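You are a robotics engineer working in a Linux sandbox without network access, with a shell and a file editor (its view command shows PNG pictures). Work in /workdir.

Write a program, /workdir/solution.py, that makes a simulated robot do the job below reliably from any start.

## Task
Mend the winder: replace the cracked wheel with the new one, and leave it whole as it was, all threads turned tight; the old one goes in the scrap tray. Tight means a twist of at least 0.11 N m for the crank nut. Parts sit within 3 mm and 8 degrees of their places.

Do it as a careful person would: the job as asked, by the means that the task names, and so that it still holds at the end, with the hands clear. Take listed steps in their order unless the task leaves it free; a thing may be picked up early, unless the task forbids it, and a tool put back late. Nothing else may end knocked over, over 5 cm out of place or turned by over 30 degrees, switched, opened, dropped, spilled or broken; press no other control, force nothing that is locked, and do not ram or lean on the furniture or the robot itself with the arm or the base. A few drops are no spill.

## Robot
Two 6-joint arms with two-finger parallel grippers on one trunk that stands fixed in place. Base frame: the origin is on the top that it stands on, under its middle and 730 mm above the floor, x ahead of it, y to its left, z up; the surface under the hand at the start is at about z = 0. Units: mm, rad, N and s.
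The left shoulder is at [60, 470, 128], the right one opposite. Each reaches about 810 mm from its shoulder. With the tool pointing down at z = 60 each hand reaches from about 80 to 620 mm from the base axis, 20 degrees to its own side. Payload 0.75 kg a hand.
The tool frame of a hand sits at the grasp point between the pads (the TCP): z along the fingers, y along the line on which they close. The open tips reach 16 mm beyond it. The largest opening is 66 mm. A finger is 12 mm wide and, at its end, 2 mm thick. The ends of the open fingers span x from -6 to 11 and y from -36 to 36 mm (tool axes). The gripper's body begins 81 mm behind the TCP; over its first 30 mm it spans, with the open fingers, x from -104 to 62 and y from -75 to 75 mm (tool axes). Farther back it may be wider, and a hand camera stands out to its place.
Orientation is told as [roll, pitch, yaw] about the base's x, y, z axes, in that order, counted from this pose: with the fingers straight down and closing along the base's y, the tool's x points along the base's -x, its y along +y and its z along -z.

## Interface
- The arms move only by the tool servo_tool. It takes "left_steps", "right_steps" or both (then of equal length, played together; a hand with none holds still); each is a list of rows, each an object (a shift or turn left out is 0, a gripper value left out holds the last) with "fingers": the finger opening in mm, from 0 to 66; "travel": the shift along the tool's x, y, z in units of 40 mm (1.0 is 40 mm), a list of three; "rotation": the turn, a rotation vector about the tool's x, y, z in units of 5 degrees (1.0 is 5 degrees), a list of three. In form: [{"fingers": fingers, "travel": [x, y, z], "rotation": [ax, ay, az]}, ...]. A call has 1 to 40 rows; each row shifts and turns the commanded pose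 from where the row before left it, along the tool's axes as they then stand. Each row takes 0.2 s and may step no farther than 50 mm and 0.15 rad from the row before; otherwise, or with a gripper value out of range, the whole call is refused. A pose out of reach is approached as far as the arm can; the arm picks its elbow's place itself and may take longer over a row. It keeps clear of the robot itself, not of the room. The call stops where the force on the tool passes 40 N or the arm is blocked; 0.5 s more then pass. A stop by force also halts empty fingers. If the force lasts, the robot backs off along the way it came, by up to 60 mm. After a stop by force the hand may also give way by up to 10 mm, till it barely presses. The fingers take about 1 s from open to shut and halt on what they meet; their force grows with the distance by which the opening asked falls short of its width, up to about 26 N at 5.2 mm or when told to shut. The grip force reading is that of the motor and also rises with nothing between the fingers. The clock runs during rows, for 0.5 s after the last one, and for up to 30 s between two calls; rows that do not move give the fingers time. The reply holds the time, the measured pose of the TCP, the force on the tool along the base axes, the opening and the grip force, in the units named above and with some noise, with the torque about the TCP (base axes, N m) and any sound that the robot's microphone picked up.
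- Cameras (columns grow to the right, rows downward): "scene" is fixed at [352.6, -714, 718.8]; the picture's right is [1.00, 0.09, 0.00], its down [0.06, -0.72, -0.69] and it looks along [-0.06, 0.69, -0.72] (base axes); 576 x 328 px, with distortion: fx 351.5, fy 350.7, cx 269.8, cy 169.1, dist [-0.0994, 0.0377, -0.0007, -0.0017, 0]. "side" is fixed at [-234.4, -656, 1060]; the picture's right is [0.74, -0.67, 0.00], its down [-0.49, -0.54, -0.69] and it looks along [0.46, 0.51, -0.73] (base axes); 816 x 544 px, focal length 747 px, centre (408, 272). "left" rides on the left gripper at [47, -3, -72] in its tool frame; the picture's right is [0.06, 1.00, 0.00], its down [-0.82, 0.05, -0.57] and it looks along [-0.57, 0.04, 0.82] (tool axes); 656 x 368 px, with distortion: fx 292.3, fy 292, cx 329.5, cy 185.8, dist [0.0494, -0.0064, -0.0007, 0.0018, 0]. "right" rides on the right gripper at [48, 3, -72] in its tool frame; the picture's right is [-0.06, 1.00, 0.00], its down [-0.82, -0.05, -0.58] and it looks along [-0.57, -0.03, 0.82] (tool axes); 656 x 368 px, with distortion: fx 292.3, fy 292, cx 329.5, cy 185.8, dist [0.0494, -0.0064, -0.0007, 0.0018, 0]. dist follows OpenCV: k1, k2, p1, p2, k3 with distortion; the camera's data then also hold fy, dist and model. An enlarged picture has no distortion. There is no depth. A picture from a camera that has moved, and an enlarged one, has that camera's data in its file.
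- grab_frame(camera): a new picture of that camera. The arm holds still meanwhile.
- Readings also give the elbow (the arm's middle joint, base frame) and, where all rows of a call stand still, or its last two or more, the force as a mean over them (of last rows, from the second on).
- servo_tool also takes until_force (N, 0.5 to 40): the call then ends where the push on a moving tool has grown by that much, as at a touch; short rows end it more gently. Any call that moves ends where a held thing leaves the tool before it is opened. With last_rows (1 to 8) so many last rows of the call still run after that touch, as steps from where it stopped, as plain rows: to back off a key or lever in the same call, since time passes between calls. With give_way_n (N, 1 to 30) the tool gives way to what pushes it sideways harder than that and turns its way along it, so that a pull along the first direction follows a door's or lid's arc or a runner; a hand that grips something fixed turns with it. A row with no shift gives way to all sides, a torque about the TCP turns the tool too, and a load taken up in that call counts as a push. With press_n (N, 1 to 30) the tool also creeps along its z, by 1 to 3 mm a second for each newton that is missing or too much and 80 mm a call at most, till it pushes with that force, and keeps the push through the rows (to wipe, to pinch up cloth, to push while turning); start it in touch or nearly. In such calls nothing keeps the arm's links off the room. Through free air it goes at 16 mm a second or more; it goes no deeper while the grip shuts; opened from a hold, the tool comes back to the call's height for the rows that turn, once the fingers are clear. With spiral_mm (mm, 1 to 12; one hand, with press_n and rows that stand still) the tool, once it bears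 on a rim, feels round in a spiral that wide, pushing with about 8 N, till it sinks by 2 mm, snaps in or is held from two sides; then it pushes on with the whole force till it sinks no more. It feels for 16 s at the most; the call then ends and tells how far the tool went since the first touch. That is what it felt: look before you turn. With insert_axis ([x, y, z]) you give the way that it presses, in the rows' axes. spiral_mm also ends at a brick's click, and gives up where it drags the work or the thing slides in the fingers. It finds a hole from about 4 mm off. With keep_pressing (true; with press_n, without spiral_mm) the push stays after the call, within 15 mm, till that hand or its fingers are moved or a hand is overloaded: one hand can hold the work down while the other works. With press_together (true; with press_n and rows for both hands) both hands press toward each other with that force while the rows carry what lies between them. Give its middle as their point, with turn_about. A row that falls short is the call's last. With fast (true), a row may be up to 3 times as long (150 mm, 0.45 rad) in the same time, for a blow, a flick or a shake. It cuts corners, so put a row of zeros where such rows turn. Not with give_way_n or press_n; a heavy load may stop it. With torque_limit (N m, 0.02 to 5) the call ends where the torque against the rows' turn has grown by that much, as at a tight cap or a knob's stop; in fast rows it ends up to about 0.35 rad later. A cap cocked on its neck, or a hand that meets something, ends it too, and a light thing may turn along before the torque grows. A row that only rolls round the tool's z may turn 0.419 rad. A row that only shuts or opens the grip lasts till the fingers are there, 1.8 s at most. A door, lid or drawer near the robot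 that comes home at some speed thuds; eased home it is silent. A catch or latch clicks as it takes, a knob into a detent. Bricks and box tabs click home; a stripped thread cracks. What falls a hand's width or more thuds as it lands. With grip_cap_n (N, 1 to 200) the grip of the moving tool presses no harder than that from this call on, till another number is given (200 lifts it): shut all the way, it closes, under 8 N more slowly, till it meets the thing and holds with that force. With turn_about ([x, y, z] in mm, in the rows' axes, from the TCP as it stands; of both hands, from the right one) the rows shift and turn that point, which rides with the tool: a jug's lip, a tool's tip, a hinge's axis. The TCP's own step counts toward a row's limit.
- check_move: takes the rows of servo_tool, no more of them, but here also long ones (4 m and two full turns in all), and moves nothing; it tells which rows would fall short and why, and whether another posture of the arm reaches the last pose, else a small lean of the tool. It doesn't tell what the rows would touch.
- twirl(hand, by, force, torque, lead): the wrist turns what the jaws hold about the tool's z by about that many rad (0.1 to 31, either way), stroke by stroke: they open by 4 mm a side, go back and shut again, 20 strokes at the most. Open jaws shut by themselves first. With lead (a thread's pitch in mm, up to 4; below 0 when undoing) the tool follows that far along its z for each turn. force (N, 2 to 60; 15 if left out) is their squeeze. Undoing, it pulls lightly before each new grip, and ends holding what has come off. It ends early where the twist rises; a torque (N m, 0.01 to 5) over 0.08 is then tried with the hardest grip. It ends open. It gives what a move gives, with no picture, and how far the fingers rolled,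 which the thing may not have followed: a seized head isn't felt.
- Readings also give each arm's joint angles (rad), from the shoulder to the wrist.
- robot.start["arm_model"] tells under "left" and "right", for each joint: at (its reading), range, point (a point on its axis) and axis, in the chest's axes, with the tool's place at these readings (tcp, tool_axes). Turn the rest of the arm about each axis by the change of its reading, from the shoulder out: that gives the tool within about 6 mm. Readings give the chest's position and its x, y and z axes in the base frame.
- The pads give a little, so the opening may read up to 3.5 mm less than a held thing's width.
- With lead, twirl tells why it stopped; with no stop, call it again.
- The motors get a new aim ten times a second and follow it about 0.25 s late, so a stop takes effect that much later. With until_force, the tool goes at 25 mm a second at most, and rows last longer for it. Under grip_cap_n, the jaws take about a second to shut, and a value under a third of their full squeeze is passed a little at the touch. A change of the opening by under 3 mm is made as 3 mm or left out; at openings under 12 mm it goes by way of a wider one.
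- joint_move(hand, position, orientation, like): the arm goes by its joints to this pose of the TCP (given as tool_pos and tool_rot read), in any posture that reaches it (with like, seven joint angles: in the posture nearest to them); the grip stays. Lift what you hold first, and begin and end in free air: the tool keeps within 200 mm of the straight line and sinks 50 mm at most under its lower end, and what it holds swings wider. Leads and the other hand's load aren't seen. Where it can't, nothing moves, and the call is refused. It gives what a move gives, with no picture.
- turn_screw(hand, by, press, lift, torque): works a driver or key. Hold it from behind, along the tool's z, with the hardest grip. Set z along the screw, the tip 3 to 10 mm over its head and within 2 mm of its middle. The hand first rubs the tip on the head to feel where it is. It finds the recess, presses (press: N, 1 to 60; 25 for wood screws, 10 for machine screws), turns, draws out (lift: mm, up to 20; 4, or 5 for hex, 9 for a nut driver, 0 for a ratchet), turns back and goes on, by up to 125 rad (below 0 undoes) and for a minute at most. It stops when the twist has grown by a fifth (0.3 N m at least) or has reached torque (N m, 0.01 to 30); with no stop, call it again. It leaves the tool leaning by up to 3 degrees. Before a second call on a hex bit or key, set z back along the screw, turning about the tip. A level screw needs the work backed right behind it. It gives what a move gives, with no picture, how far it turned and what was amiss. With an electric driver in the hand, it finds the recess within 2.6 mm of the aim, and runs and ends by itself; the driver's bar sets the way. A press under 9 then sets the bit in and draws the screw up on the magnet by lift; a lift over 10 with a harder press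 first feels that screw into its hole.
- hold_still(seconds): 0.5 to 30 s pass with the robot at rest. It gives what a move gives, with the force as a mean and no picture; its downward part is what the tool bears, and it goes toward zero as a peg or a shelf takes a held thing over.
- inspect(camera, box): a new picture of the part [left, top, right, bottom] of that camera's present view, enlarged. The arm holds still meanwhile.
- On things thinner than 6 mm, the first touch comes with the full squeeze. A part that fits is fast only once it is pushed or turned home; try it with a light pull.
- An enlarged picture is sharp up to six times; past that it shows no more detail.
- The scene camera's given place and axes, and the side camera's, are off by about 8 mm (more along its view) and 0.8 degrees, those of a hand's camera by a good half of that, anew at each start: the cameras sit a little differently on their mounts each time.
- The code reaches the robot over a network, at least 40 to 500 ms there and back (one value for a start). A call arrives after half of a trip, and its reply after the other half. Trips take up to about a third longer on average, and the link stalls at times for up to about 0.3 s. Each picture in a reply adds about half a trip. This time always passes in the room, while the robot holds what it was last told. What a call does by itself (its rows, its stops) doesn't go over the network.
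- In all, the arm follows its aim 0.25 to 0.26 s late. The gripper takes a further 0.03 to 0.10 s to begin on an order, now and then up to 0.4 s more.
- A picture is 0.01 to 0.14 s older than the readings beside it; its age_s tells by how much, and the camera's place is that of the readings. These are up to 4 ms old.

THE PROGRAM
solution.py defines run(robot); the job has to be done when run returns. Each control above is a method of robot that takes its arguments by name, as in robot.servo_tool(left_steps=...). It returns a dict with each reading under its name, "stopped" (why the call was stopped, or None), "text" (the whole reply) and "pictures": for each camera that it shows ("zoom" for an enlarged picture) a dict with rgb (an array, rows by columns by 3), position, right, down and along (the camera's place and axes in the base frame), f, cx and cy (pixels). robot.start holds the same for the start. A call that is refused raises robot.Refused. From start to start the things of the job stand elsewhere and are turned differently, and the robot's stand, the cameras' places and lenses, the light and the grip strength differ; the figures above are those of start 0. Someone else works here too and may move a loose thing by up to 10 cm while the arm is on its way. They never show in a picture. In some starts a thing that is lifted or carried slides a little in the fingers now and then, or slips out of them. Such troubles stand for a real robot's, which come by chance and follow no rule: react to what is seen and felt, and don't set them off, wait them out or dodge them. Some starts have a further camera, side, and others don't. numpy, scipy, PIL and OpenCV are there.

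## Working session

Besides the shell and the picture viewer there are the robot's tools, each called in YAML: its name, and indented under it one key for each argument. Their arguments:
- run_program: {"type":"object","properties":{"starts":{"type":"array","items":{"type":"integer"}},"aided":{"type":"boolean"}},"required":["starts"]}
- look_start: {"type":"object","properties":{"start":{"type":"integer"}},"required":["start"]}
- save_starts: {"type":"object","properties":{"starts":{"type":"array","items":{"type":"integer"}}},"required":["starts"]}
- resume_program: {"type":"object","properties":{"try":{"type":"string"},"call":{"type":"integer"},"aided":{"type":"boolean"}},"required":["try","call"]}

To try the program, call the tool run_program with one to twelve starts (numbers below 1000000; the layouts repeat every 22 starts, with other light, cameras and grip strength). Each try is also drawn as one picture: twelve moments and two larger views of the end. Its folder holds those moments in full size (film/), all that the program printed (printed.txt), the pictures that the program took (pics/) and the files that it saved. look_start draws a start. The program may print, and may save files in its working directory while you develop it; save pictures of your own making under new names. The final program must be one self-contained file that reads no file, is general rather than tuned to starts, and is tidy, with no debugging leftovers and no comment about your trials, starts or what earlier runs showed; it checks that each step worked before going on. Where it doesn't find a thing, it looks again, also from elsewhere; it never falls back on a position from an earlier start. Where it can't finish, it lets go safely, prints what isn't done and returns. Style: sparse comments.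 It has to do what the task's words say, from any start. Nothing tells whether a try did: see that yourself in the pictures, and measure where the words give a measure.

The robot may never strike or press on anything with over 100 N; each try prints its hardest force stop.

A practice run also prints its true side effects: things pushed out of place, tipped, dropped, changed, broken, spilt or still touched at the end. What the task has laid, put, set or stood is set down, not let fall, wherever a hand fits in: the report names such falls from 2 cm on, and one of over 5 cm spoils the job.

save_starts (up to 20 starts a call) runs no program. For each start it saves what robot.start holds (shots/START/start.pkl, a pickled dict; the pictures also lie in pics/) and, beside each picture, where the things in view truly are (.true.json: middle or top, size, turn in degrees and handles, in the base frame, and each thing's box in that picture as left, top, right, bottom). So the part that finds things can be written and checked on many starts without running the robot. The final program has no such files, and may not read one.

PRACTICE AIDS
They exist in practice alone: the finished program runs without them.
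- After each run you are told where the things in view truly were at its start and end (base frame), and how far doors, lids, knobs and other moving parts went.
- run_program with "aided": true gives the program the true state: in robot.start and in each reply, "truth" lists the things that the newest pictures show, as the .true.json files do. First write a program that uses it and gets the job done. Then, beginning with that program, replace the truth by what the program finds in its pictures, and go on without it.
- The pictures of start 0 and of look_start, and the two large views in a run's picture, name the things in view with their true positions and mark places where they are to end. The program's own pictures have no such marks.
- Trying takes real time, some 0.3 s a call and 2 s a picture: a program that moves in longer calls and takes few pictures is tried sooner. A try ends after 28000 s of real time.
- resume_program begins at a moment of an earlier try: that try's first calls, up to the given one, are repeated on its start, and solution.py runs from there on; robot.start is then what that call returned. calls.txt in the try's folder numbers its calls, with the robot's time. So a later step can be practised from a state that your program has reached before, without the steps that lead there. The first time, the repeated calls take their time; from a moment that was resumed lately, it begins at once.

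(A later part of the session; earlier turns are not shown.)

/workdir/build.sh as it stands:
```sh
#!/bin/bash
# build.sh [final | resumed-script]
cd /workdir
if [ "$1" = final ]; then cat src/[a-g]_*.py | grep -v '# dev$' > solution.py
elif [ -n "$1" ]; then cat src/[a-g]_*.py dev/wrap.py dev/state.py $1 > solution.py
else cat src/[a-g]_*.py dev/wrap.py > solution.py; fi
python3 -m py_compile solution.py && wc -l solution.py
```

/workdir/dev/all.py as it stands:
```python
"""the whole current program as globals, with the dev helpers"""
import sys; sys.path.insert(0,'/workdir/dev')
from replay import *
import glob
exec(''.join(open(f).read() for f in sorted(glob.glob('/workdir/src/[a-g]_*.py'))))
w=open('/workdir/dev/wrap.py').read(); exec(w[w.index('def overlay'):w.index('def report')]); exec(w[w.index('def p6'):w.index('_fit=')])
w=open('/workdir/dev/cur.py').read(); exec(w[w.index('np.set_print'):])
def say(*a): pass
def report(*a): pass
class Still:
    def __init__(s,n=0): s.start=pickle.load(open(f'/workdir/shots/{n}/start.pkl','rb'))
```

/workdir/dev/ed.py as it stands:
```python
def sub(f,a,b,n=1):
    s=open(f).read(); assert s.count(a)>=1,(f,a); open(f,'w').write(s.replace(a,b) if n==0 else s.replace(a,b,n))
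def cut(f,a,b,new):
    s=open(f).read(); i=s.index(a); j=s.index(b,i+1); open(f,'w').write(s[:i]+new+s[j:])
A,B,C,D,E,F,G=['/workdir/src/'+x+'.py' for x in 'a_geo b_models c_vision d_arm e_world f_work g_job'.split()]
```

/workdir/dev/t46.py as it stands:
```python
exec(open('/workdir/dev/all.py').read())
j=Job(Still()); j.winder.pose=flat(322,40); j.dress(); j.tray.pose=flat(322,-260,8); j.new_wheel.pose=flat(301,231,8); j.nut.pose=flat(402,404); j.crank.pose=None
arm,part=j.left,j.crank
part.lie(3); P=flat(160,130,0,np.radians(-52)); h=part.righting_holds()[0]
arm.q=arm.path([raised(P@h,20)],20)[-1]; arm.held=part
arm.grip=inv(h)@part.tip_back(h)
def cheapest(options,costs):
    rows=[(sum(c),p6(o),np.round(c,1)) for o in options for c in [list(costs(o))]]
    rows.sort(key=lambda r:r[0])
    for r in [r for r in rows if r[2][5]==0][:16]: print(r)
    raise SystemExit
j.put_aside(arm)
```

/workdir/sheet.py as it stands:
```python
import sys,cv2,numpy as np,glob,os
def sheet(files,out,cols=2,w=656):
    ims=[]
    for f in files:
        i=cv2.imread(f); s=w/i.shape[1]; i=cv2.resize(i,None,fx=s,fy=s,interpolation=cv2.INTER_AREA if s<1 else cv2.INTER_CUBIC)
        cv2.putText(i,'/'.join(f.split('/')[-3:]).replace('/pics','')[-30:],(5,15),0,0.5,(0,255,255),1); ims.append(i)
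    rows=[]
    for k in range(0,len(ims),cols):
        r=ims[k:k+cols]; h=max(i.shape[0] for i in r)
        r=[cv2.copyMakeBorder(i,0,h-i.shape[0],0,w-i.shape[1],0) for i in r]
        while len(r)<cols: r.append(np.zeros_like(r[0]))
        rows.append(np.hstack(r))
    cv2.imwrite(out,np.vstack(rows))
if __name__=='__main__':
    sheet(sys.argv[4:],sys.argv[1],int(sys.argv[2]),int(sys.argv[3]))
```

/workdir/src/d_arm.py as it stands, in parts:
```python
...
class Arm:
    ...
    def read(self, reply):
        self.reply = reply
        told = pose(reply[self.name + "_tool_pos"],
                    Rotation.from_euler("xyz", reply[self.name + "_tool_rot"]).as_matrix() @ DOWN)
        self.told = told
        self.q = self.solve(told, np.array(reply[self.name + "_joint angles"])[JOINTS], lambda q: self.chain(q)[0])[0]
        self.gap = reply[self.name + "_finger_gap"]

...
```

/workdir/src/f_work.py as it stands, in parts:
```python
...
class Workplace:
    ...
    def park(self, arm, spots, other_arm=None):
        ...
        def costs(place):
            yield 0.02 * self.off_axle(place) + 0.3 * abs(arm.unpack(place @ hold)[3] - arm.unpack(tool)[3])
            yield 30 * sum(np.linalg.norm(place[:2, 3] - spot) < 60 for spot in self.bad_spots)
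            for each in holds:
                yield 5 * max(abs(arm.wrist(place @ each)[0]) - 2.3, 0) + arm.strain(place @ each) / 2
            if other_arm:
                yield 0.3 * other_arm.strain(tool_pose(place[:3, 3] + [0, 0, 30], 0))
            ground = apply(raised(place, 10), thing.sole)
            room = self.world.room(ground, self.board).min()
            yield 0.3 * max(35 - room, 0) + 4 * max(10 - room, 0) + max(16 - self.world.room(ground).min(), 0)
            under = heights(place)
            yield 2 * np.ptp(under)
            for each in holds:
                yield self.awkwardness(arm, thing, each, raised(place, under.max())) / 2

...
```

```bash
cd /workdir && sed -i 's/if r\[2\]\[5\]==0\]/if r[2][5]==0 and float(r[1][1:5])<200]/' dev/t46.py && python3 dev/t46.py
```

```text
(np.float64(72.63488244343026), '[160. 280.   0.] yaw -7.0 tip [0. 0.]', array([ 6. ,  0. ,  5.6,  7. ,  0. ,  0. , 44.6,  9.3]))
(np.float64(77.45872394201633), '[160. 255.   0.] yaw -7.0 tip [0. 0.]', array([ 5.6,  0. , 12.4,  1.3,  0. ,  0. , 58.1,  0. ]))
(np.float64(77.97105526657973), '[160. 305.   0.] yaw -7.0 tip [0. 0.]', array([ 6.4,  0. ,  0. , 14.9,  0. ,  0. , 33.3, 23.3]))
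(np.float64(97.45702834435752), '[185. 280.   0.] yaw -7.0 tip [0. 0.]', array([ 5.8,  0. ,  0. ,  0.5, 10.8,  0. , 71.6,  8.7]))
(np.float64(97.5388371668166), '[160. 230.   0.] yaw -7.0 tip [0. 0.]', array([ 5.2,  0. , 19.1,  1.5,  0. ,  0. , 71.6,  0. ]))
(np.float64(98.48458743567197), '[185. 255.   0.] yaw -7.0 tip [0. 0.]', array([ 5.3,  0. ,  0. ,  0.8, 10.8,  0. , 72.8,  8.7]))
(np.float64(99.44177415335821), '[185. 305.   0.] yaw -7.0 tip [0. 0.]', array([ 6.2,  0. ,  0. ,  0.7, 10.8,  0. , 72.4,  9.3]))
(np.float64(102.07623876129983), '[160. 230.   0.] yaw 8.0 tip [0. 0.]', array([ 5.3,  0. ,  0. ,  5.5,  0. ,  0. , 86. ,  5.2]))
(np.float64(104.09662942332491), '[185. 230.   0.] yaw -7.0 tip [0. 0.]', array([ 4.9,  0. ,  0. ,  1.1, 10.8,  0. , 78.6,  8.7]))
(np.float64(107.35308773693116), '[185. 205.   0.] yaw -7.0 tip [0. 0.]', array([ 4.5,  0. ,  0.9,  1.3, 10.8,  0. , 81.1,  8.7]))
(np.float64(111.97441960595323), '[160. 255.   0.] yaw 8.0 tip [0. 0.]', array([ 5.7,  0. ,  0. , 11.2,  0. ,  0. , 80.8, 14.3]))
(np.float64(117.60337356022053), '[160. 205.   0.] yaw -7.0 tip [0. 0.]', array([ 4.9,  0. , 25.9,  1.7,  0. ,  0. , 85.1,  0. ]))
(np.float64(118.28849947946875), '[160. 205.   0.] yaw 8.0 tip [0. 0.]', array([ 4.9,  0. ,  0. ,  9.3,  0. ,  0. , 91.6, 12.4]))
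(np.float64(118.58551992147655), '[185. 305.   0.] yaw 143.0 tip [-0.  0.]', array([ 7. ,  0. ,  9. ,  4.3,  9.7,  0. , 82. ,  6.6]))
(np.float64(120.82622348018666), '[185. 305.   0.] yaw 158.0 tip [-0.  0.]', array([ 7.1,  0. , 29.6,  0. ,  8.3,  0. , 72.5,  3.4]))
(np.float64(123.21850376359937), '[135. 230.   0.] yaw 8.0 tip [0. 0.]', array([ 5.6,  0. ,  7.6, 20.1,  0. ,  0. , 58.9, 30.9]))
```

```bash
cd /workdir && python3 - <<'E'
exec(open('/workdir/dev/ed.py').read())
sub(F,'yield 2 * np.ptp(under)','yield 5 * np.ptp(under)')
E
./build.sh && rm -rf src_v3 && cp -r src src_v3
```

```text
2097 solution.py
```

run_program:
  starts: [140,141,142,143,144,145,146,147,148,149,150,151]

```text
start 140: the program ran to its end; ended at 459 s after 278 calls; force stops 0; side effects: none; picture: runs/041_start140/film.png
truly, at the start (base frame, mm): new wheel middle [328.0, 229.0, 27.0], turned -108.0 degrees; crank middle [322.0, 62.0, 84.0], turned 90.0 degrees; crank nut middle [322.0, 40.0, 76.0], turned -90.0 degrees; cracked wheel middle [322.0, 40.0, 49.0], turned -90.0 degrees; scrap tray top [322.0, -260.0, 12.0], turned -90.0 degrees; winder base middle [322.0, -10.0, 87.0], turned -90.0 degrees; parts board middle [322.0, -10.0, 4.0], turned -90.0 degrees; scrap tray middle [322.0, -260.0, 23.0], turned -90.0 degrees; winder leaflet middle [570.0, -27.0, 133.0], turned -96.0 degrees
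truly, at the end (base frame, mm): new wheel middle [321.0, 41.0, 49.0], turned 1.0 degrees; crank middle [321.0, 63.0, 84.0], turned 91.0 degrees; crank nut middle [321.0, 41.0, 76.0], turned -175.0 degrees; cracked wheel middle [322.0, -261.0, 31.0], turned 75.0 degrees; scrap tray top [322.0, -260.0, 12.0], turned -90.0 degrees; scrap tray middle [322.0, -260.0, 23.0], turned -90.0 degrees; thread reel middle [227.0, -590.0, 21.0], turned -90.0 degrees; winder base middle [321.0, -9.0, 87.0], turned -90.0 degrees; parts board middle [322.0, -10.0, 4.0], turned -90.0 degrees
[278] The winder is mended.

start 141: the program ran to its end; ended at 453 s after 280 calls; force stops 0; side effects: none; picture: runs/041_start141/film.png
truly, at the start (base frame, mm): new wheel middle [383.0, 305.0, 27.0], turned -94.0 degrees; crank middle [372.0, 112.0, 84.0], turned 90.0 degrees; crank nut middle [372.0, 90.0, 76.0], turned -90.0 degrees; cracked wheel middle [372.0, 90.0, 49.0], turned -90.0 degrees; scrap tray top [372.0, -210.0, 12.0], turned -90.0 degrees; winder base middle [372.0, 40.0, 87.0], turned -90.0 degrees; parts board middle [372.0, 40.0, 4.0], turned -90.0 degrees; scrap tray middle [372.0, -210.0, 23.0], turned -90.0 degrees; winder leaflet middle [610.0, 29.0, 133.0], turned -91.0 degrees
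truly, at the end (base frame, mm): new wheel middle [371.0, 91.0, 49.0], turned -90.0 degrees; crank middle [370.0, 114.0, 84.0], turned 90.0 degrees; crank nut middle [371.0, 91.0, 76.0], turned -170.0 degrees; cracked wheel middle [381.0, -209.0, 31.0], turned -135.0 degrees; scrap tray top [372.0, -210.0, 12.0], turned -90.0 degrees; scrap tray middle [372.0, -210.0, 23.0], turned -90.0 degrees; parts board middle [372.0, 40.0, 4.0], turned -90.0 degrees; winder base middle [371.0, 41.0, 87.0], turned -90.0 degrees
[280] The winder is mended.

start 142: the program ran to its end; ended at 530 s after 298 calls; force stops 0; side effects: none; picture: runs/041_start142/film.png
truly, at the start (base frame, mm): new wheel middle [298.0, 229.0, 27.0], turned -103.0 degrees; crank middle [322.0, 62.0, 84.0], turned 90.0 degrees; crank nut middle [322.0, 40.0, 76.0], turned -90.0 degrees; cracked wheel middle [322.0, 40.0, 49.0], turned -90.0 degrees; scrap tray top [322.0, -260.0, 12.0], turned -90.0 degrees; winder base middle [322.0, -10.0, 87.0], turned -90.0 degrees; scrap tray middle [322.0, -260.0, 23.0], turned -90.0 degrees; parts board middle [322.0, -10.0, 4.0], turned -90.0 degrees; winder leaflet middle [571.0, 33.0, 133.0], turned -94.0 degrees
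truly, at the end (base frame, mm): new wheel middle [320.0, 40.0, 49.0], turned -88.0 degrees; crank middle [320.0, 63.0, 84.0], turned 92.0 degrees; crank nut middle [320.0, 40.0, 76.0], turned -175.0 degrees; cracked wheel middle [324.0, -259.0, 31.0], turned 76.0 degrees; scrap tray top [322.0, -260.0, 12.0], turned -90.0 degrees; scrap tray middle [322.0, -260.0, 23.0], turned -90.0 degrees; thread reel middle [227.0, -590.0, 21.0], turned -90.0 degrees; winder base middle [321.0, -10.0, 87.0], turned -90.0 degrees; parts board middle [322.0, -10.0, 4.0], turned -90.0 degrees
[298] The winder is mended.

start 143: the program ran to its end; ended at 543 s after 318 calls; force stops 0; side effects: none; picture: runs/041_start143/film.png
truly, at the start (base frame, mm): new wheel middle [328.0, 247.0, 27.0], turned 178.0 degrees; crank middle [322.0, 62.0, 84.0], turned 90.0 degrees; crank nut middle [322.0, 40.0, 76.0], turned -90.0 degrees; cracked wheel middle [322.0, 40.0, 49.0], turned -90.0 degrees; scrap tray top [322.0, -260.0, 12.0], turned -90.0 degrees; winder base middle [322.0, -10.0, 87.0], turned -90.0 degrees; scrap tray middle [322.0, -260.0, 23.0], turned -90.0 degrees; parts board middle [322.0, -10.0, 4.0], turned -90.0 degrees; winder leaflet middle [576.0, -42.0, 133.0], turned -86.0 degrees
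truly, at the end (base frame, mm): new wheel middle [317.0, 37.0, 49.0], turned -177.0 degrees; crank middle [315.0, 60.0, 84.0], turned 93.0 degrees; crank nut middle [317.0, 37.0, 76.0], turned -177.0 degrees; cracked wheel middle [321.0, -260.0, 31.0], turned 135.0 degrees; scrap tray top [322.0, -260.0, 12.0], turned -90.0 degrees; scrap tray middle [322.0, -260.0, 23.0], turned -90.0 degrees; winder base middle [318.0, -13.0, 87.0], turned -88.0 degrees; thread reel middle [227.0, -590.0, 21.0], turned -90.0 degrees; parts board middle [322.0, -10.0, 4.0], turned -90.0 degrees
[100] Could not take the cracked wheel off at this go: the cracked wheel slipped out of the fingers.
[318] The winder is mended.

start 144: the program ran to its end; ended at 463 s after 298 calls; force stops 0; side effects: none; picture: runs/041_start144/film.png
truly, at the start (base frame, mm): new wheel middle [376.0, 267.0, 27.0], turned 132.0 degrees; crank middle [372.0, 112.0, 84.0], turned 90.0 degrees; crank nut middle [372.0, 90.0, 76.0], turned -90.0 degrees; cracked wheel middle [372.0, 90.0, 49.0], turned -90.0 degrees; scrap tray top [372.0, -210.0, 12.0], turned -90.0 degrees; winder base middle [372.0, 40.0, 87.0], turned -90.0 degrees; scrap tray middle [372.0, -210.0, 23.0], turned -90.0 degrees; parts board middle [372.0, 40.0, 4.0], turned -90.0 degrees; winder leaflet middle [618.0, 52.0, 133.0], turned -89.0 degrees
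truly, at the end (base frame, mm): new wheel middle [371.0, 90.0, 49.0], turned -180.0 degrees; crank middle [371.0, 113.0, 84.0], turned 90.0 degrees; crank nut middle [371.0, 90.0, 76.0], turned 174.0 degrees; cracked wheel middle [368.0, -210.0, 31.0], turned -135.0 degrees; scrap tray top [372.0, -210.0, 12.0], turned -90.0 degrees; scrap tray middle [372.0, -210.0, 23.0], turned -90.0 degrees; thread reel middle [277.0, -540.0, 21.0], turned -90.0 degrees; parts board middle [372.0, 40.0, 4.0], turned -90.0 degrees; winder base middle [371.0, 40.0, 87.0], turned -90.0 degrees
[298] The winder is mended.

start 145: the program ran to its end; ended at 600 s after 338 calls; force stops 0; side effects: none; picture: runs/041_start145/film.png
truly, at the start (base frame, mm): new wheel middle [423.0, 361.0, 27.0], turned 55.0 degrees; crank middle [372.0, 162.0, 84.0], turned 90.0 degrees; crank nut middle [372.0, 140.0, 76.0], turned -90.0 degrees; cracked wheel middle [372.0, 140.0, 49.0], turned -90.0 degrees; scrap tray top [372.0, -160.0, 12.0], turned -90.0 degrees; winder base middle [372.0, 90.0, 87.0], turned -90.0 degrees; scrap tray middle [372.0, -160.0, 23.0], turned -90.0 degrees; parts board middle [372.0, 90.0, 4.0], turned -90.0 degrees; winder leaflet middle [627.0, 80.0, 133.0], turned -91.0 degrees
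truly, at the end (base frame, mm): new wheel middle [368.0, 142.0, 49.0], turned -180.0 degrees; crank middle [368.0, 164.0, 84.0], turned 90.0 degrees; crank nut middle [368.0, 142.0, 76.0], turned 179.0 degrees; cracked wheel middle [373.0, -157.0, 31.0], turned -114.0 degrees; scrap tray top [372.0, -160.0, 12.0], turned -90.0 degrees; thread reel middle [277.0, -490.0, 21.0], turned -90.0 degrees; scrap tray middle [372.0, -160.0, 23.0], turned -90.0 degrees; winder base middle [369.0, 92.0, 87.0], turned -89.0 degrees; parts board middle [372.0, 90.0, 4.0], turned -90.0 degrees
[177] Could not fit the crank at this go: the crank slipped out of the fingers.
[338] The winder is mended.

start 146: the program ran to its end; ended at 533 s after 279 calls; force stops 0; side effects: none; picture: runs/041_start146/film.png
truly, at the start (base frame, mm): new wheel middle [334.0, 318.0, 27.0], turned 135.0 degrees; crank middle [372.0, 162.0, 84.0], turned 90.0 degrees; crank nut middle [372.0, 140.0, 76.0], turned -90.0 degrees; cracked wheel middle [372.0, 140.0, 49.0], turned -90.0 degrees; scrap tray top [372.0, -160.0, 12.0], turned -90.0 degrees; winder base middle [372.0, 90.0, 87.0], turned -90.0 degrees; scrap tray middle [372.0, -160.0, 23.0], turned -90.0 degrees; parts board middle [372.0, 90.0, 4.0], turned -90.0 degrees; winder leaflet middle [604.0, 135.0, 133.0], turned -88.0 degrees
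truly, at the end (base frame, mm): new wheel middle [371.0, 140.0, 49.0], turned -180.0 degrees; crank middle [370.0, 163.0, 84.0], turned 90.0 degrees; crank nut middle [371.0, 140.0, 76.0], turned -162.0 degrees; cracked wheel middle [377.0, -159.0, 31.0], turned -134.0 degrees; scrap tray top [372.0, -160.0, 12.0], turned -90.0 degrees; thread reel middle [277.0, -490.0, 21.0], turned -90.0 degrees; scrap tray middle [372.0, -160.0, 23.0], turned -90.0 degrees; parts board middle [372.0, 90.0, 4.0], turned -90.0 degrees; winder base middle [371.0, 90.0, 87.0], turned -90.0 degrees
[279] The winder is mended.

start 147: the program ran to its end; ended at 524 s after 319 calls; force stops 0; side effects: none; picture: runs/041_start147/film.png
truly, at the start (base frame, mm): new wheel middle [348.0, 177.0, 27.0], turned 17.0 degrees; crank middle [372.0, 12.0, 84.0], turned 90.0 degrees; crank nut middle [372.0, -10.0, 76.0], turned -90.0 degrees; cracked wheel middle [372.0, -10.0, 49.0], turned -90.0 degrees; scrap tray top [372.0, -310.0, 12.0], turned -90.0 degrees; winder base middle [372.0, -60.0, 87.0], turned -90.0 degrees; scrap tray middle [372.0, -310.0, 23.0], turned -90.0 degrees; parts board middle [372.0, -60.0, 4.0], turned -90.0 degrees; winder leaflet middle [630.0, -53.0, 133.0], turned -88.0 degrees
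truly, at the end (base frame, mm): new wheel middle [367.0, -13.0, 49.0], turned 2.0 degrees; crank middle [366.0, 9.0, 84.0], turned 92.0 degrees; crank nut middle [367.0, -13.0, 76.0], turned 100.0 degrees; cracked wheel middle [381.0, -307.0, 31.0], turned -163.0 degrees; scrap tray top [372.0, -310.0, 12.0], turned -90.0 degrees; scrap tray middle [372.0, -310.0, 23.0], turned -90.0 degrees; winder base middle [368.0, -63.0, 87.0], turned -88.0 degrees; parts board middle [372.0, -60.0, 4.0], turned -90.0 degrees
[319] The winder is mended.

start 148: the program ran to its end; ended at 689 s after 400 calls; force stops 0; side effects: none; picture: runs/041_start148/film.png
truly, at the start (base frame, mm): new wheel middle [381.0, 214.0, 27.0], turned -112.0 degrees; crank middle [322.0, 62.0, 84.0], turned 90.0 degrees; crank nut middle [322.0, 40.0, 76.0], turned -90.0 degrees; cracked wheel middle [322.0, 40.0, 49.0], turned -90.0 degrees; scrap tray top [322.0, -260.0, 12.0], turned -90.0 degrees; winder base middle [322.0, -10.0, 87.0], turned -90.0 degrees; scrap tray middle [322.0, -260.0, 23.0], turned -90.0 degrees; parts board middle [322.0, -10.0, 4.0], turned -90.0 degrees; winder leaflet middle [586.0, -14.0, 133.0], turned -91.0 degrees
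truly, at the end (base frame, mm): new wheel middle [320.0, 41.0, 49.0], turned -89.0 degrees; crank middle [320.0, 64.0, 84.0], turned 91.0 degrees; crank nut middle [320.0, 42.0, 76.0], turned 105.0 degrees; cracked wheel middle [324.0, -257.0, 31.0], turned -147.0 degrees; scrap tray top [322.0, -260.0, 12.0], turned -90.0 degrees; scrap tray middle [322.0, -260.0, 23.0], turned -90.0 degrees; thread reel middle [227.0, -590.0, 21.0], turned -90.0 degrees; winder base middle [321.0, -8.0, 87.0], turned -90.0 degrees; parts board middle [322.0, -10.0, 4.0], turned -90.0 degrees
[108] Could not put the cracked wheel in the tray at this go: the cracked wheel slipped out of the fingers.
[124] Could not get back the part that fell at this go: the right hand meets something.
[148] Could not get back the part that fell at this go: the cracked wheel was not found.
[219] Could not fit the new wheel at this go: the new wheel slipped out of the fingers.
[400] The winder is mended.

start 149: the program ran to its end; ended at 486 s after 325 calls; force stops 0; side effects: none; picture: runs/041_start149/film.png
truly, at the start (base frame, mm): new wheel middle [408.0, 163.0, 27.0], turned -175.0 degrees; crank middle [322.0, 12.0, 84.0], turned 90.0 degrees; crank nut middle [322.0, -10.0, 76.0], turned -90.0 degrees; cracked wheel middle [322.0, -10.0, 49.0], turned -90.0 degrees; scrap tray top [322.0, -310.0, 12.0], turned -90.0 degrees; scrap tray middle [322.0, -310.0, 23.0], turned -90.0 degrees; winder base middle [322.0, -60.0, 87.0], turned -90.0 degrees; parts board middle [322.0, -60.0, 4.0], turned -90.0 degrees; winder leaflet middle [589.0, -60.0, 133.0], turned -90.0 degrees
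truly, at the end (base frame, mm): new wheel middle [322.0, -9.0, 49.0], turned -179.0 degrees; crank middle [321.0, 14.0, 84.0], turned 91.0 degrees; crank nut middle [321.0, -9.0, 76.0], turned 166.0 degrees; cracked wheel middle [324.0, -307.0, 31.0], turned -90.0 degrees; scrap tray top [322.0, -310.0, 12.0], turned -90.0 degrees; scrap tray middle [322.0, -310.0, 23.0], turned -90.0 degrees; winder base middle [322.0, -59.0, 87.0], turned -90.0 degrees; parts board middle [322.0, -60.0, 4.0], turned -90.0 degrees; thread reel middle [227.0, -640.0, 21.0], turned -90.0 degrees
[325] The winder is mended.

start 150: the program ran to its end; ended at 557 s after 303 calls; force stops 0; side effects: none; picture: runs/041_start150/film.png
truly, at the start (base frame, mm): new wheel middle [366.0, 304.0, 27.0], turned -147.0 degrees; crank middle [322.0, 62.0, 84.0], turned 90.0 degrees; crank nut middle [322.0, 40.0, 76.0], turned -90.0 degrees; cracked wheel middle [322.0, 40.0, 49.0], turned -90.0 degrees; scrap tray top [322.0, -260.0, 12.0], turned -90.0 degrees; winder base middle [322.0, -10.0, 87.0], turned -90.0 degrees; parts board middle [322.0, -10.0, 4.0], turned -90.0 degrees; winder leaflet middle [565.0, -47.0, 133.0], turned -91.0 degrees; scrap tray middle [322.0, -260.0, 23.0], turned -90.0 degrees
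truly, at the end (base frame, mm): new wheel middle [320.0, 41.0, 49.0], turned -89.0 degrees; crank middle [319.0, 64.0, 84.0], turned 91.0 degrees; crank nut middle [320.0, 41.0, 76.0], turned 165.0 degrees; cracked wheel middle [324.0, -261.0, 31.0], turned 75.0 degrees; scrap tray top [322.0, -260.0, 12.0], turned -90.0 degrees; scrap tray middle [322.0, -260.0, 23.0], turned -90.0 degrees; thread reel middle [227.0, -590.0, 21.0], turned -90.0 degrees; winder base middle [320.0, -9.0, 87.0], turned -90.0 degrees; parts board middle [322.0, -10.0, 4.0], turned -90.0 degrees
[303] The winder is mended.

start 151: the program ran to its end; ended at 472 s after 278 calls; force stops 0; side effects: none; picture: runs/041_start151/film.png
truly, at the start (base frame, mm): new wheel middle [443.0, 328.0, 27.0], turned 21.0 degrees; crank middle [372.0, 162.0, 84.0], turned 90.0 degrees; crank nut middle [372.0, 140.0, 76.0], turned -90.0 degrees; cracked wheel middle [372.0, 140.0, 49.0], turned -90.0 degrees; scrap tray top [372.0, -160.0, 12.0], turned -90.0 degrees; winder base middle [372.0, 90.0, 87.0], turned -90.0 degrees; scrap tray middle [372.0, -160.0, 23.0], turned -90.0 degrees; parts board middle [372.0, 90.0, 4.0], turned -90.0 degrees; winder leaflet middle [632.0, 131.0, 133.0], turned -92.0 degrees
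truly, at the end (base frame, mm): new wheel middle [372.0, 140.0, 49.0], turned 0.0 degrees; crank middle [372.0, 163.0, 84.0], turned 90.0 degrees; crank nut middle [372.0, 140.0, 76.0], turned -158.0 degrees; cracked wheel middle [376.0, -157.0, 31.0], turned -130.0 degrees; scrap tray top [372.0, -160.0, 12.0], turned -90.0 degrees; thread reel middle [277.0, -490.0, 21.0], turned -90.0 degrees; scrap tray middle [372.0, -160.0, 23.0], turned -90.0 degrees; parts board middle [372.0, 90.0, 4.0], turned -90.0 degrees; winder base middle [372.0, 90.0, 87.0], turned -90.0 degrees
[278] The winder is mended.
```

```bash
cd /workdir; for s in 140 141 142 143 144 145 146 147 148 149 150 151; do echo "== $s: $(grep -h 'twist' runs/041_start$s/log.txt | tail -5 | awk '{printf "%s/%s ", $4,$5}') | $(grep -h friction runs/041_start$s/log.txt | cut -d']' -f2)"; done; awk '/^\[10[0-9] /,/^\[18[0-9] /' runs/041_start148/log.txt | cut -c1-230 | grep -v guess
```

```text
== 140: 0.11/0.126 0.04/0.154 -0.02/0.156 -0.1/0.179 -0.16/0.36  |  friction [0.08 0.05 0.07 0.07 0.03 0.1 
== 141: 0.09/0.135 0.02/0.142 -0.05/0.182 -0.13/0.162 -0.19/0.244  |  friction [0.02 0.04 0.02 0.04 0.03 0.04
== 142: -0.62/0.121 -0.69/-0.0 -0.76/-0.02 -0.83/0.144 -0.9/0.299  |  friction [0.04 0.08 0.04 0.04 0.06 0.06
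== 143: -0.68/0.12 -0.74/0.154 -0.81/0.141 -0.88/0.167 -0.94/0.358  |  friction [0.08 0.09 0.07 0.04 0.08 0.02 0.07
== 144: -0.08/0.05 -0.29/0.131 -0.36/0.164 -0.44/0.16 -0.5/0.25  |  friction [0.1  0.07 0.06 0.09 0.06 0.08
== 145: -0.12/0.061 -0.18/0.12 -0.26/0.157 -0.33/0.166 -0.4/0.2  |  friction [0.06 0.08 0.09 0.06 0.06 0.09
== 146: 0.06/0.115 -0.01/0.137 -0.08/0.178 -0.14/0.138 -0.21/0.351  |  friction [0.05 0.07 0.07 0.04 0.06 0.03
== 147: -0.23/0.12 -0.3/0.131 -0.37/0.17 -0.44/0.15 -0.5/0.303  |  friction [0.05 0.1  0.03 0.04 0.09 0.07 0.09
== 148: -0.4/0.114 -0.47/0.13 -0.53/0.17 -0.6/0.16 -0.67/0.245  |  friction [0.06 0.05 0.04 0.04 0.04 0.05
== 149: -0.18/0.133 -0.25/0.13 -0.31/0.127 -0.38/0.166 -0.45/0.363  |  friction [0.06 0.08 0.07 0.09 0.06 0.03
== 150: -1.04/0.12 -1.11/0.142 -1.18/0.144 -1.24/0.155 -1.31/0.299  |  friction [0.08 0.11 0.05 0.04 0.06 0.11
== 151: -0.06/0.074 -0.13/0.134 -0.19/0.181 -0.27/0.171 -0.33/0.274  |  friction [0.02 0.05 0.09 0.05 0.06 0.06
[105 205s] settled in 7 [-0.4 -0.2 -0.2] [-3. -1.  2.]
[105 205s] pick [ 0.45 -0.08  0.04  0.   -0.    0.  ]
[107 211s] ===== put the cracked wheel in the tray
   [108] servo_tool > stopped in row 5 (right hand): the held thing left the tool; the commanded pose is now the measured one stopped in row 5 (right hand): the held thing left the tool; the commanded pose is now the measured one
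Could not put the cracked wheel in the tray at this go: the cracked wheel slipped out of the fingers.
[108 212s] ===== let go
[110 214s] ===== check on the winder
[110 214s] ===== get back the part that fell
[113 221s] candidates [[0.42, 299.99, 91.48, 0.0], [0.41, 322.49, 103.98, 0.0], [0.4, 294.99, 68.98, 0.0]]
[113 221s] see cracked wheel: n 29 share 0.28 d [ 3.3 -2.2 -6. ] [ 2.4  5.5 -0.1] sd [0.8 2.8 1.1] [0.6 0.8 5.8]
[113 221s] see cracked wheel: n 25 share 0.19 d [-1.1 -7.8 -1.9] [-4.4 -0.1 -0. ] sd [2.7 2.9 3.7] [1.8 4.2 5.8]
[113 221s] see cracked wheel: n 34 share 0.34 d [-3.2 -1.8 -1.2] [-0.6  3.9 -0. ] sd [2.2 4.7 2.1] [0.8 1.6 5.8]
[115 224s] candidates [[0.27, 174.99, 191.48, 0.0], [0.25, 152.49, 228.98, 0.0], [0.22, 174.99, 223.98, 0.0]]
[115 224s] see cracked wheel: n 19 share 0.22 d [-4.6 -6.5 -1.1] [-0.1  0.   0.1] sd [1.9 2.1 2.4] [0.4 0.4 5.8]
[117 228s] candidates [[0.46, 294.99, 83.98, 0.0], [0.43, 347.49, 91.48, 0.0], [0.34, 294.99, 106.48, 0.0]]
[117 228s] see cracked wheel: n 34 share 0.31 d [ 1.5 -1.1 -2.1] [-0.8 -4.6 -0.1] sd [1.9 5.2 1.1] [1.2 0.8 5.8]
[117 228s] see cracked wheel: n 33 share 0.31 d [-4.1  2.3 -2.9] [ 0.6 -0.2  0.1] sd [1.5 6.5 0.9] [1.5 0.9 5.8]
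[117 228s] see cracked wheel: n 32 share 0.31 d [ 9.9  0.2 -4.3] [-0.5 -4.8 -0.3] sd [0.7 6.1 0.7] [2.3 1.  5.8]
[119 232s] candidates [[0.58, 327.49, 43.98, 0.0], [0.43, 327.49, 21.48, 0.0], [0.41, 304.99, 41.48, 0.0]]
[119 232s] see cracked wheel: n 57 share 0.71 d [-1.3 -1.7 -4.4] [ 5.7 -8.7  0. ] sd [0.7 1.1 1.8] [0.8 0.9 5.8]
[119 232s]     cracked wheel [316.   32.6  75.4] yaw 3.4 tip [-36.3  13.7] | tool [224.3   4.6 181. ] yaw 90.1 tip [-0.2 -0.9]
[122 237s] see cracked wheel: n 67 share 0.66 d [-2.6  8.1 -4.1] [ 8.6 10.8  0.8] sd [0.1 0.3 0.4] [0.6 0.5 5.7]
[122 237s]     cracked wheel [317.4  37.4  70.3] yaw 5.4 tip [-27.4   6.7] | tool [280.8  29.8 147.6] yaw 116.1 tip [-28.8 -10. ]
[123 240s] settled in 1 [0.6 1.2 0.6] [ 4. -4.  1.]
Could not get back the part that fell at this go: the right hand meets something.
[124 241s] ===== let go
[125 243s] ===== check on the winder
[125 243s] ===== get back the part that fell
[128 246s] candidates [[0.49, 309.88, 119.85, 0.0], [0.46, 329.88, 47.35, 0.0], [0.38, 307.38, 49.85, 0.0]]
[128 246s] see cracked wheel: n 46 share 0.32 d [ 2.  -7.  -2.6] [ 2.1 -1.  -0. ] sd [1.2 4.7 3.2] [3.  2.3 5.8]
[128 246s] see cracked wheel: n 43 share 0.31 d [-2.4  7.7  2.5] [0.5 1.2 0. ] sd [0.6 0.9 2.4] [3.1 1.  5.8]
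[128 246s] see cracked wheel: n 57 share 0.45 d [ 7.2 -2.9  1. ] [5.  0.9 0. ] sd [0.5 0.3 0.7] [0.6 0.7 5.8]
[130 251s] candidates [[0.26, 169.88, 189.85, 0.0], [0.23, 149.88, 229.85, 0.0], [0.2, 172.38, 224.85, 0.0]]
[130 251s] see cracked wheel: n 21 share 0.23 d [-1.9 -5.1 -0.8] [-0.1 -0.   0.1] sd [1.4 1.6 1.8] [0.4 0.5 5.8]
[132 254s] candidates [[0.45, 299.88, 87.35, 0.0], [0.38, 342.38, 94.85, 0.0], [0.35, 314.88, 64.85, 0.0]]
[132 254s] see cracked wheel: n 31 share 0.27 d [ 2.4 -1.2  0.9] [ 2.7  0.1 -0.1] sd [1.1 5.7 1.2] [1.3 0.8 5.8]
[132 254s] see cracked wheel: n 30 share 0.39 d [-9.8 -0.1 -0.7] [-0.8  3.2  0.2] sd [1.  6.7 0.5] [3.2 1.4 5.8]
[132 254s] see cracked wheel: n 39 share 0.34 d [-5.   7.1  0.7] [ 1.8 -4.6  0.1] sd [0.6 1.3 1.8] [2.3 1.3 5.8]
[134 258s] candidates [[0.42, 387.38, 34.85, 0.0], [0.4, 327.38, 42.35, 0.0], [0.39, 364.88, 27.35, 0.0]]
[134 258s] see cracked wheel: n 4 share 0.03 d [-3.5 -0.8 -2. ] [-0.9  1.6  0. ] sd [4.1 2.8 4.3] [3.9 2.9 5.8]
[134 258s] see cracked wheel: n 37 share 0.44 d [1.  7.6 3.7] [ 6. -2.  0.] sd [0.9 1.2 3.1] [3.1 1.6 5.8]
[134 258s] see cracked wheel: n 7 share 0.30 d [-1.3 -0.7  2.3] [ 1.5 -1.3  0. ] sd [8.  7.  0.4] [3.3 3.3 5.8]
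[136 262s] candidates [[0.68, 304.88, 54.85, 0.0], [0.48, 327.38, 54.85, 0.0], [0.47, 304.88, 32.35, 0.0]]
[136 262s] see cracked wheel: n 41 share 0.41 d [ 3.3  3.3 -2.8] [ 1.1  1.7 -0. ] sd [1.  0.4 0.8] [0.6 0.4 5.8]
[136 262s] see cracked wheel: n 26 share 0.25 d [ 0.4 -2.1  4.9] [ 0.3 -1.   0. ] sd [0.6 0.8 0.8] [2.1 0.8 5.8]
[136 262s] see cracked wheel: n 22 share 0.24 d [ 3.1 -1.9 -1.2] [-0.9 -0.3 -0. ] sd [1.3 2.3 2.5] [1.9 0.8 5.8]
[138 266s] candidates [[0.36, 322.5, 112.5, 0.0], [0.34, 310.0, 90.0, 0.0], [0.33, 332.5, 135.0, 0.0]]
[138 266s] see cracked wheel: n 20 share 0.24 d [-2.4 -1.3 -2.6] [0.3 2.  0. ] sd [1.7 6.8 1.8] [3.8 2.1 5.8]
[138 266s] see cracked wheel: n 24 share 0.26 d [ 4.2 -1.5 -1.9] [-2.1  0.3 -0.1] sd [0.7 3.7 2.1] [1.  1.1 5.8]
[138 266s] see cracked wheel: n 20 share 0.22 d [-2.6  8.1  1.1] [-0.9 -0.5  0.2] sd [2.9 4.3 2.9] [3.1 2.7 5.8]
[140 270s] candidates [[0.62, 287.5, 147.5, 0.0], [0.57, 322.5, 72.5, 0.0], [0.5, 302.5, 125.0, 0.0]]
[140 270s] see cracked wheel: n 36 share 0.35 d [ 0.8 -4.8 -2.8] [-4.2  1.4  0. ] sd [0.9 5.  2.9] [0.9 1.4 5.8]
[140 270s] see cracked wheel: n 35 share 0.32 d [ 5.5 -0.5  3.2] [ 0.  -0.8 -0.1] sd [0.4 1.7 0.3] [2.8 0.8 5.8]
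[140 270s] see cracked wheel: n 17 share 0.17 d [-3.5  4.4  2.4] [ 0.1 -1.3  0.1] sd [0.7 5.6 4.2] [2.8 3.2 5.8]
[142 275s] candidates [[0.03, 285.0, -77.5, 0.0], [0.02, 302.5, 20.0, 0.0], [0.02, 285.0, -47.5, 0.0]]
[144 277s] candidates [[0.03, 360.0, -82.5, 0.0], [0.02, 337.5, -87.5, 0.0], [0.02, 362.5, -47.5, 0.0]]
[146 280s] candidates [[0.02, 317.5, -130.0, 0.0], [0.02, 342.5, -130.0, 0.0], [0.02, 365.0, -130.0, 0.0]]
[148 282s] candidates [[0.03, 310.0, -130.0, 0.0], [0.03, 287.5, -130.0, 0.0], [0.02, 332.5, -130.0, 0.0]]
Could not get back the part that fell at this go: the cracked wheel was not found.
[148 282s] ===== let go
[149 283s] ===== check on the winder
[149 283s] ===== get back the part that fell
[151 286s] candidates [[0.48, 309.88, 117.35, 0.0], [0.46, 332.38, 44.85, 0.0], [0.38, 309.88, 47.35, 0.0]]
[151 286s] see cracked wheel: n 46 share 0.32 d [ 2.4 -7.  -2. ] [ 1.3 -1.9 -0.1] sd [1.3 4.9 3.4] [3.  2.3 5.8]
[151 286s] see cracked wheel: n 46 share 0.33 d [ 1.5 -1.7 -0.1] [ 0.1  0.1 -0. ] sd [0.5 0.8 2.2] [2.9 0.9 5.8]
[151 286s] see cracked wheel: n 56 share 0.42 d [ 5.6 -1.2  1.8] [ 4.2  0.7 -0. ] sd [0.5 0.3 0.7] [0.6 0.7 5.8]
[153 291s] candidates [[0.25, 169.88, 189.85, 0.0], [0.23, 149.88, 229.85, 0.0], [0.2, 172.38, 224.85, 0.0]]
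[153 291s] see cracked wheel: n 19 share 0.20 d [-5.3 -5.6 -3.1] [-0.4  0.   0.2] sd [1.9 2.1 2.4] [0.5 0.5 5.8]
[155 294s] candidates [[0.45, 297.38, 89.85, 0.0], [0.37, 339.88, 97.35, 0.0], [0.34, 319.88, 74.85, 0.0]]
[155 294s] see cracked wheel: n 34 share 0.30 d [2.3 2.4 0.8] [ 0.8  1.1 -0.1] sd [1.3 4.1 1.2] [1.  0.8 5.8]
[155 294s] see cracked wheel: n 29 share 0.39 d [-9.4 -0.1  1.5] [-0.8  2.3  0.2] sd [0.7 6.3 0.4] [3.2 1.2 5.8]
[155 294s] see cracked wheel: n 33 share 0.28 d [-6.6  6.6  2.5] [ 1.2 -3.9  0.2] sd [0.6 1.9 2.1] [4.1 1.3 5.8]
[157 298s] candidates [[0.45, 327.38, 47.35, 0.0], [0.42, 392.38, 39.85, 0.0], [0.4, 369.88, 29.85, 0.0]]
[157 298s] see cracked wheel: n 120 share 0.79 d [ 1.9  0.4 -1.7] [10.5 -0.6  0.4] sd [0.1 0.3 0.5] [0.4 0.6 5.8]
[157 298s]     cracked wheel [317.7  38.   71. ] yaw 3.3 tip [-27.2 -32.9] | tool [225.3   2.2 182.4] yaw 90.2 tip [-0.  -0.8]
[160 304s] see cracked wheel: n 98 share 0.86 d [ 1.1 -0.3  0.6] [-1.9  5.5  0. ] sd [0.1 0.1 0.2] [0.3 0.3 5.8]
[160 304s]     cracked wheel [318.1  37.6  71.7] yaw 4.5 tip [-22.8 -31.8] | tool [282.4  17.3 136.5] yaw 101.9 tip [-32.9 -18. ]
[162 307s] settled in 2 [ 0.4 -0.3 -0.4] [ 3.  3. -4.]
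[170 317s] settled in 8 [-1.7  1.1 -0. ] [-6. -1.  4.]
[170 317s] pick [ 1.6  -1.25  0.53  0.   -0.    0.01]
[174 331s] see held cracked wheel: n 64 share 0.65 d [-1.   2.7  1.5] [ 2.3 -0.1 -0. ] sd [0.2 0.1 0.1] [0.3 0.6 1.7]
[174 331s]     grip [-0.1  2.7 28.3] yaw 104.6 tip [-4.2 18.3]
[176 334s] settled in 2 [-0.8 -0.6 -0.8] [-14.   9.   3.]
[177 336s] set down [ 140.9 -148.6    2.6] yaw -55.5 tip [-0.2 -0.8] -1.5 2.6 9.3
[179 340s] ===== put the cracked wheel in the tray
[182 344s] candidates [[0.82, 330.0, -252.5, 0.0], [0.75, 330.0, -230.0, 0.0], [0.7, 307.5, -250.0, 0.09]]
```

View /workdir/runs/041_start148/film.png

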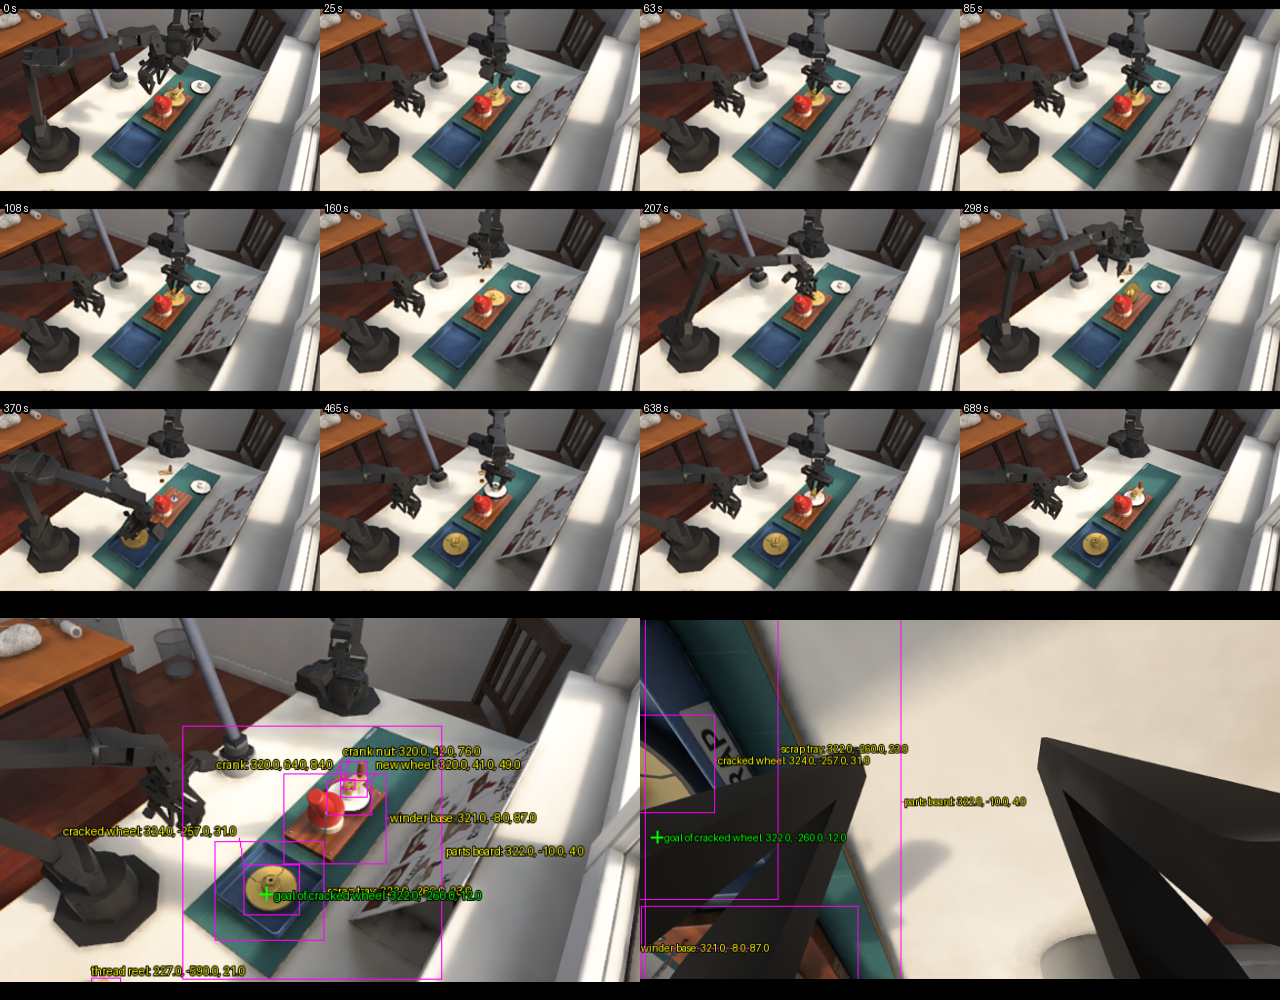

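```bash
cd /workdir && python3 sheet.py pics/a.png 3 620 runs/041_start148/ov/{113,117,119,122,128,132,136,157,160}_cracked_wheel.jpg
```

```text
(no output)
```

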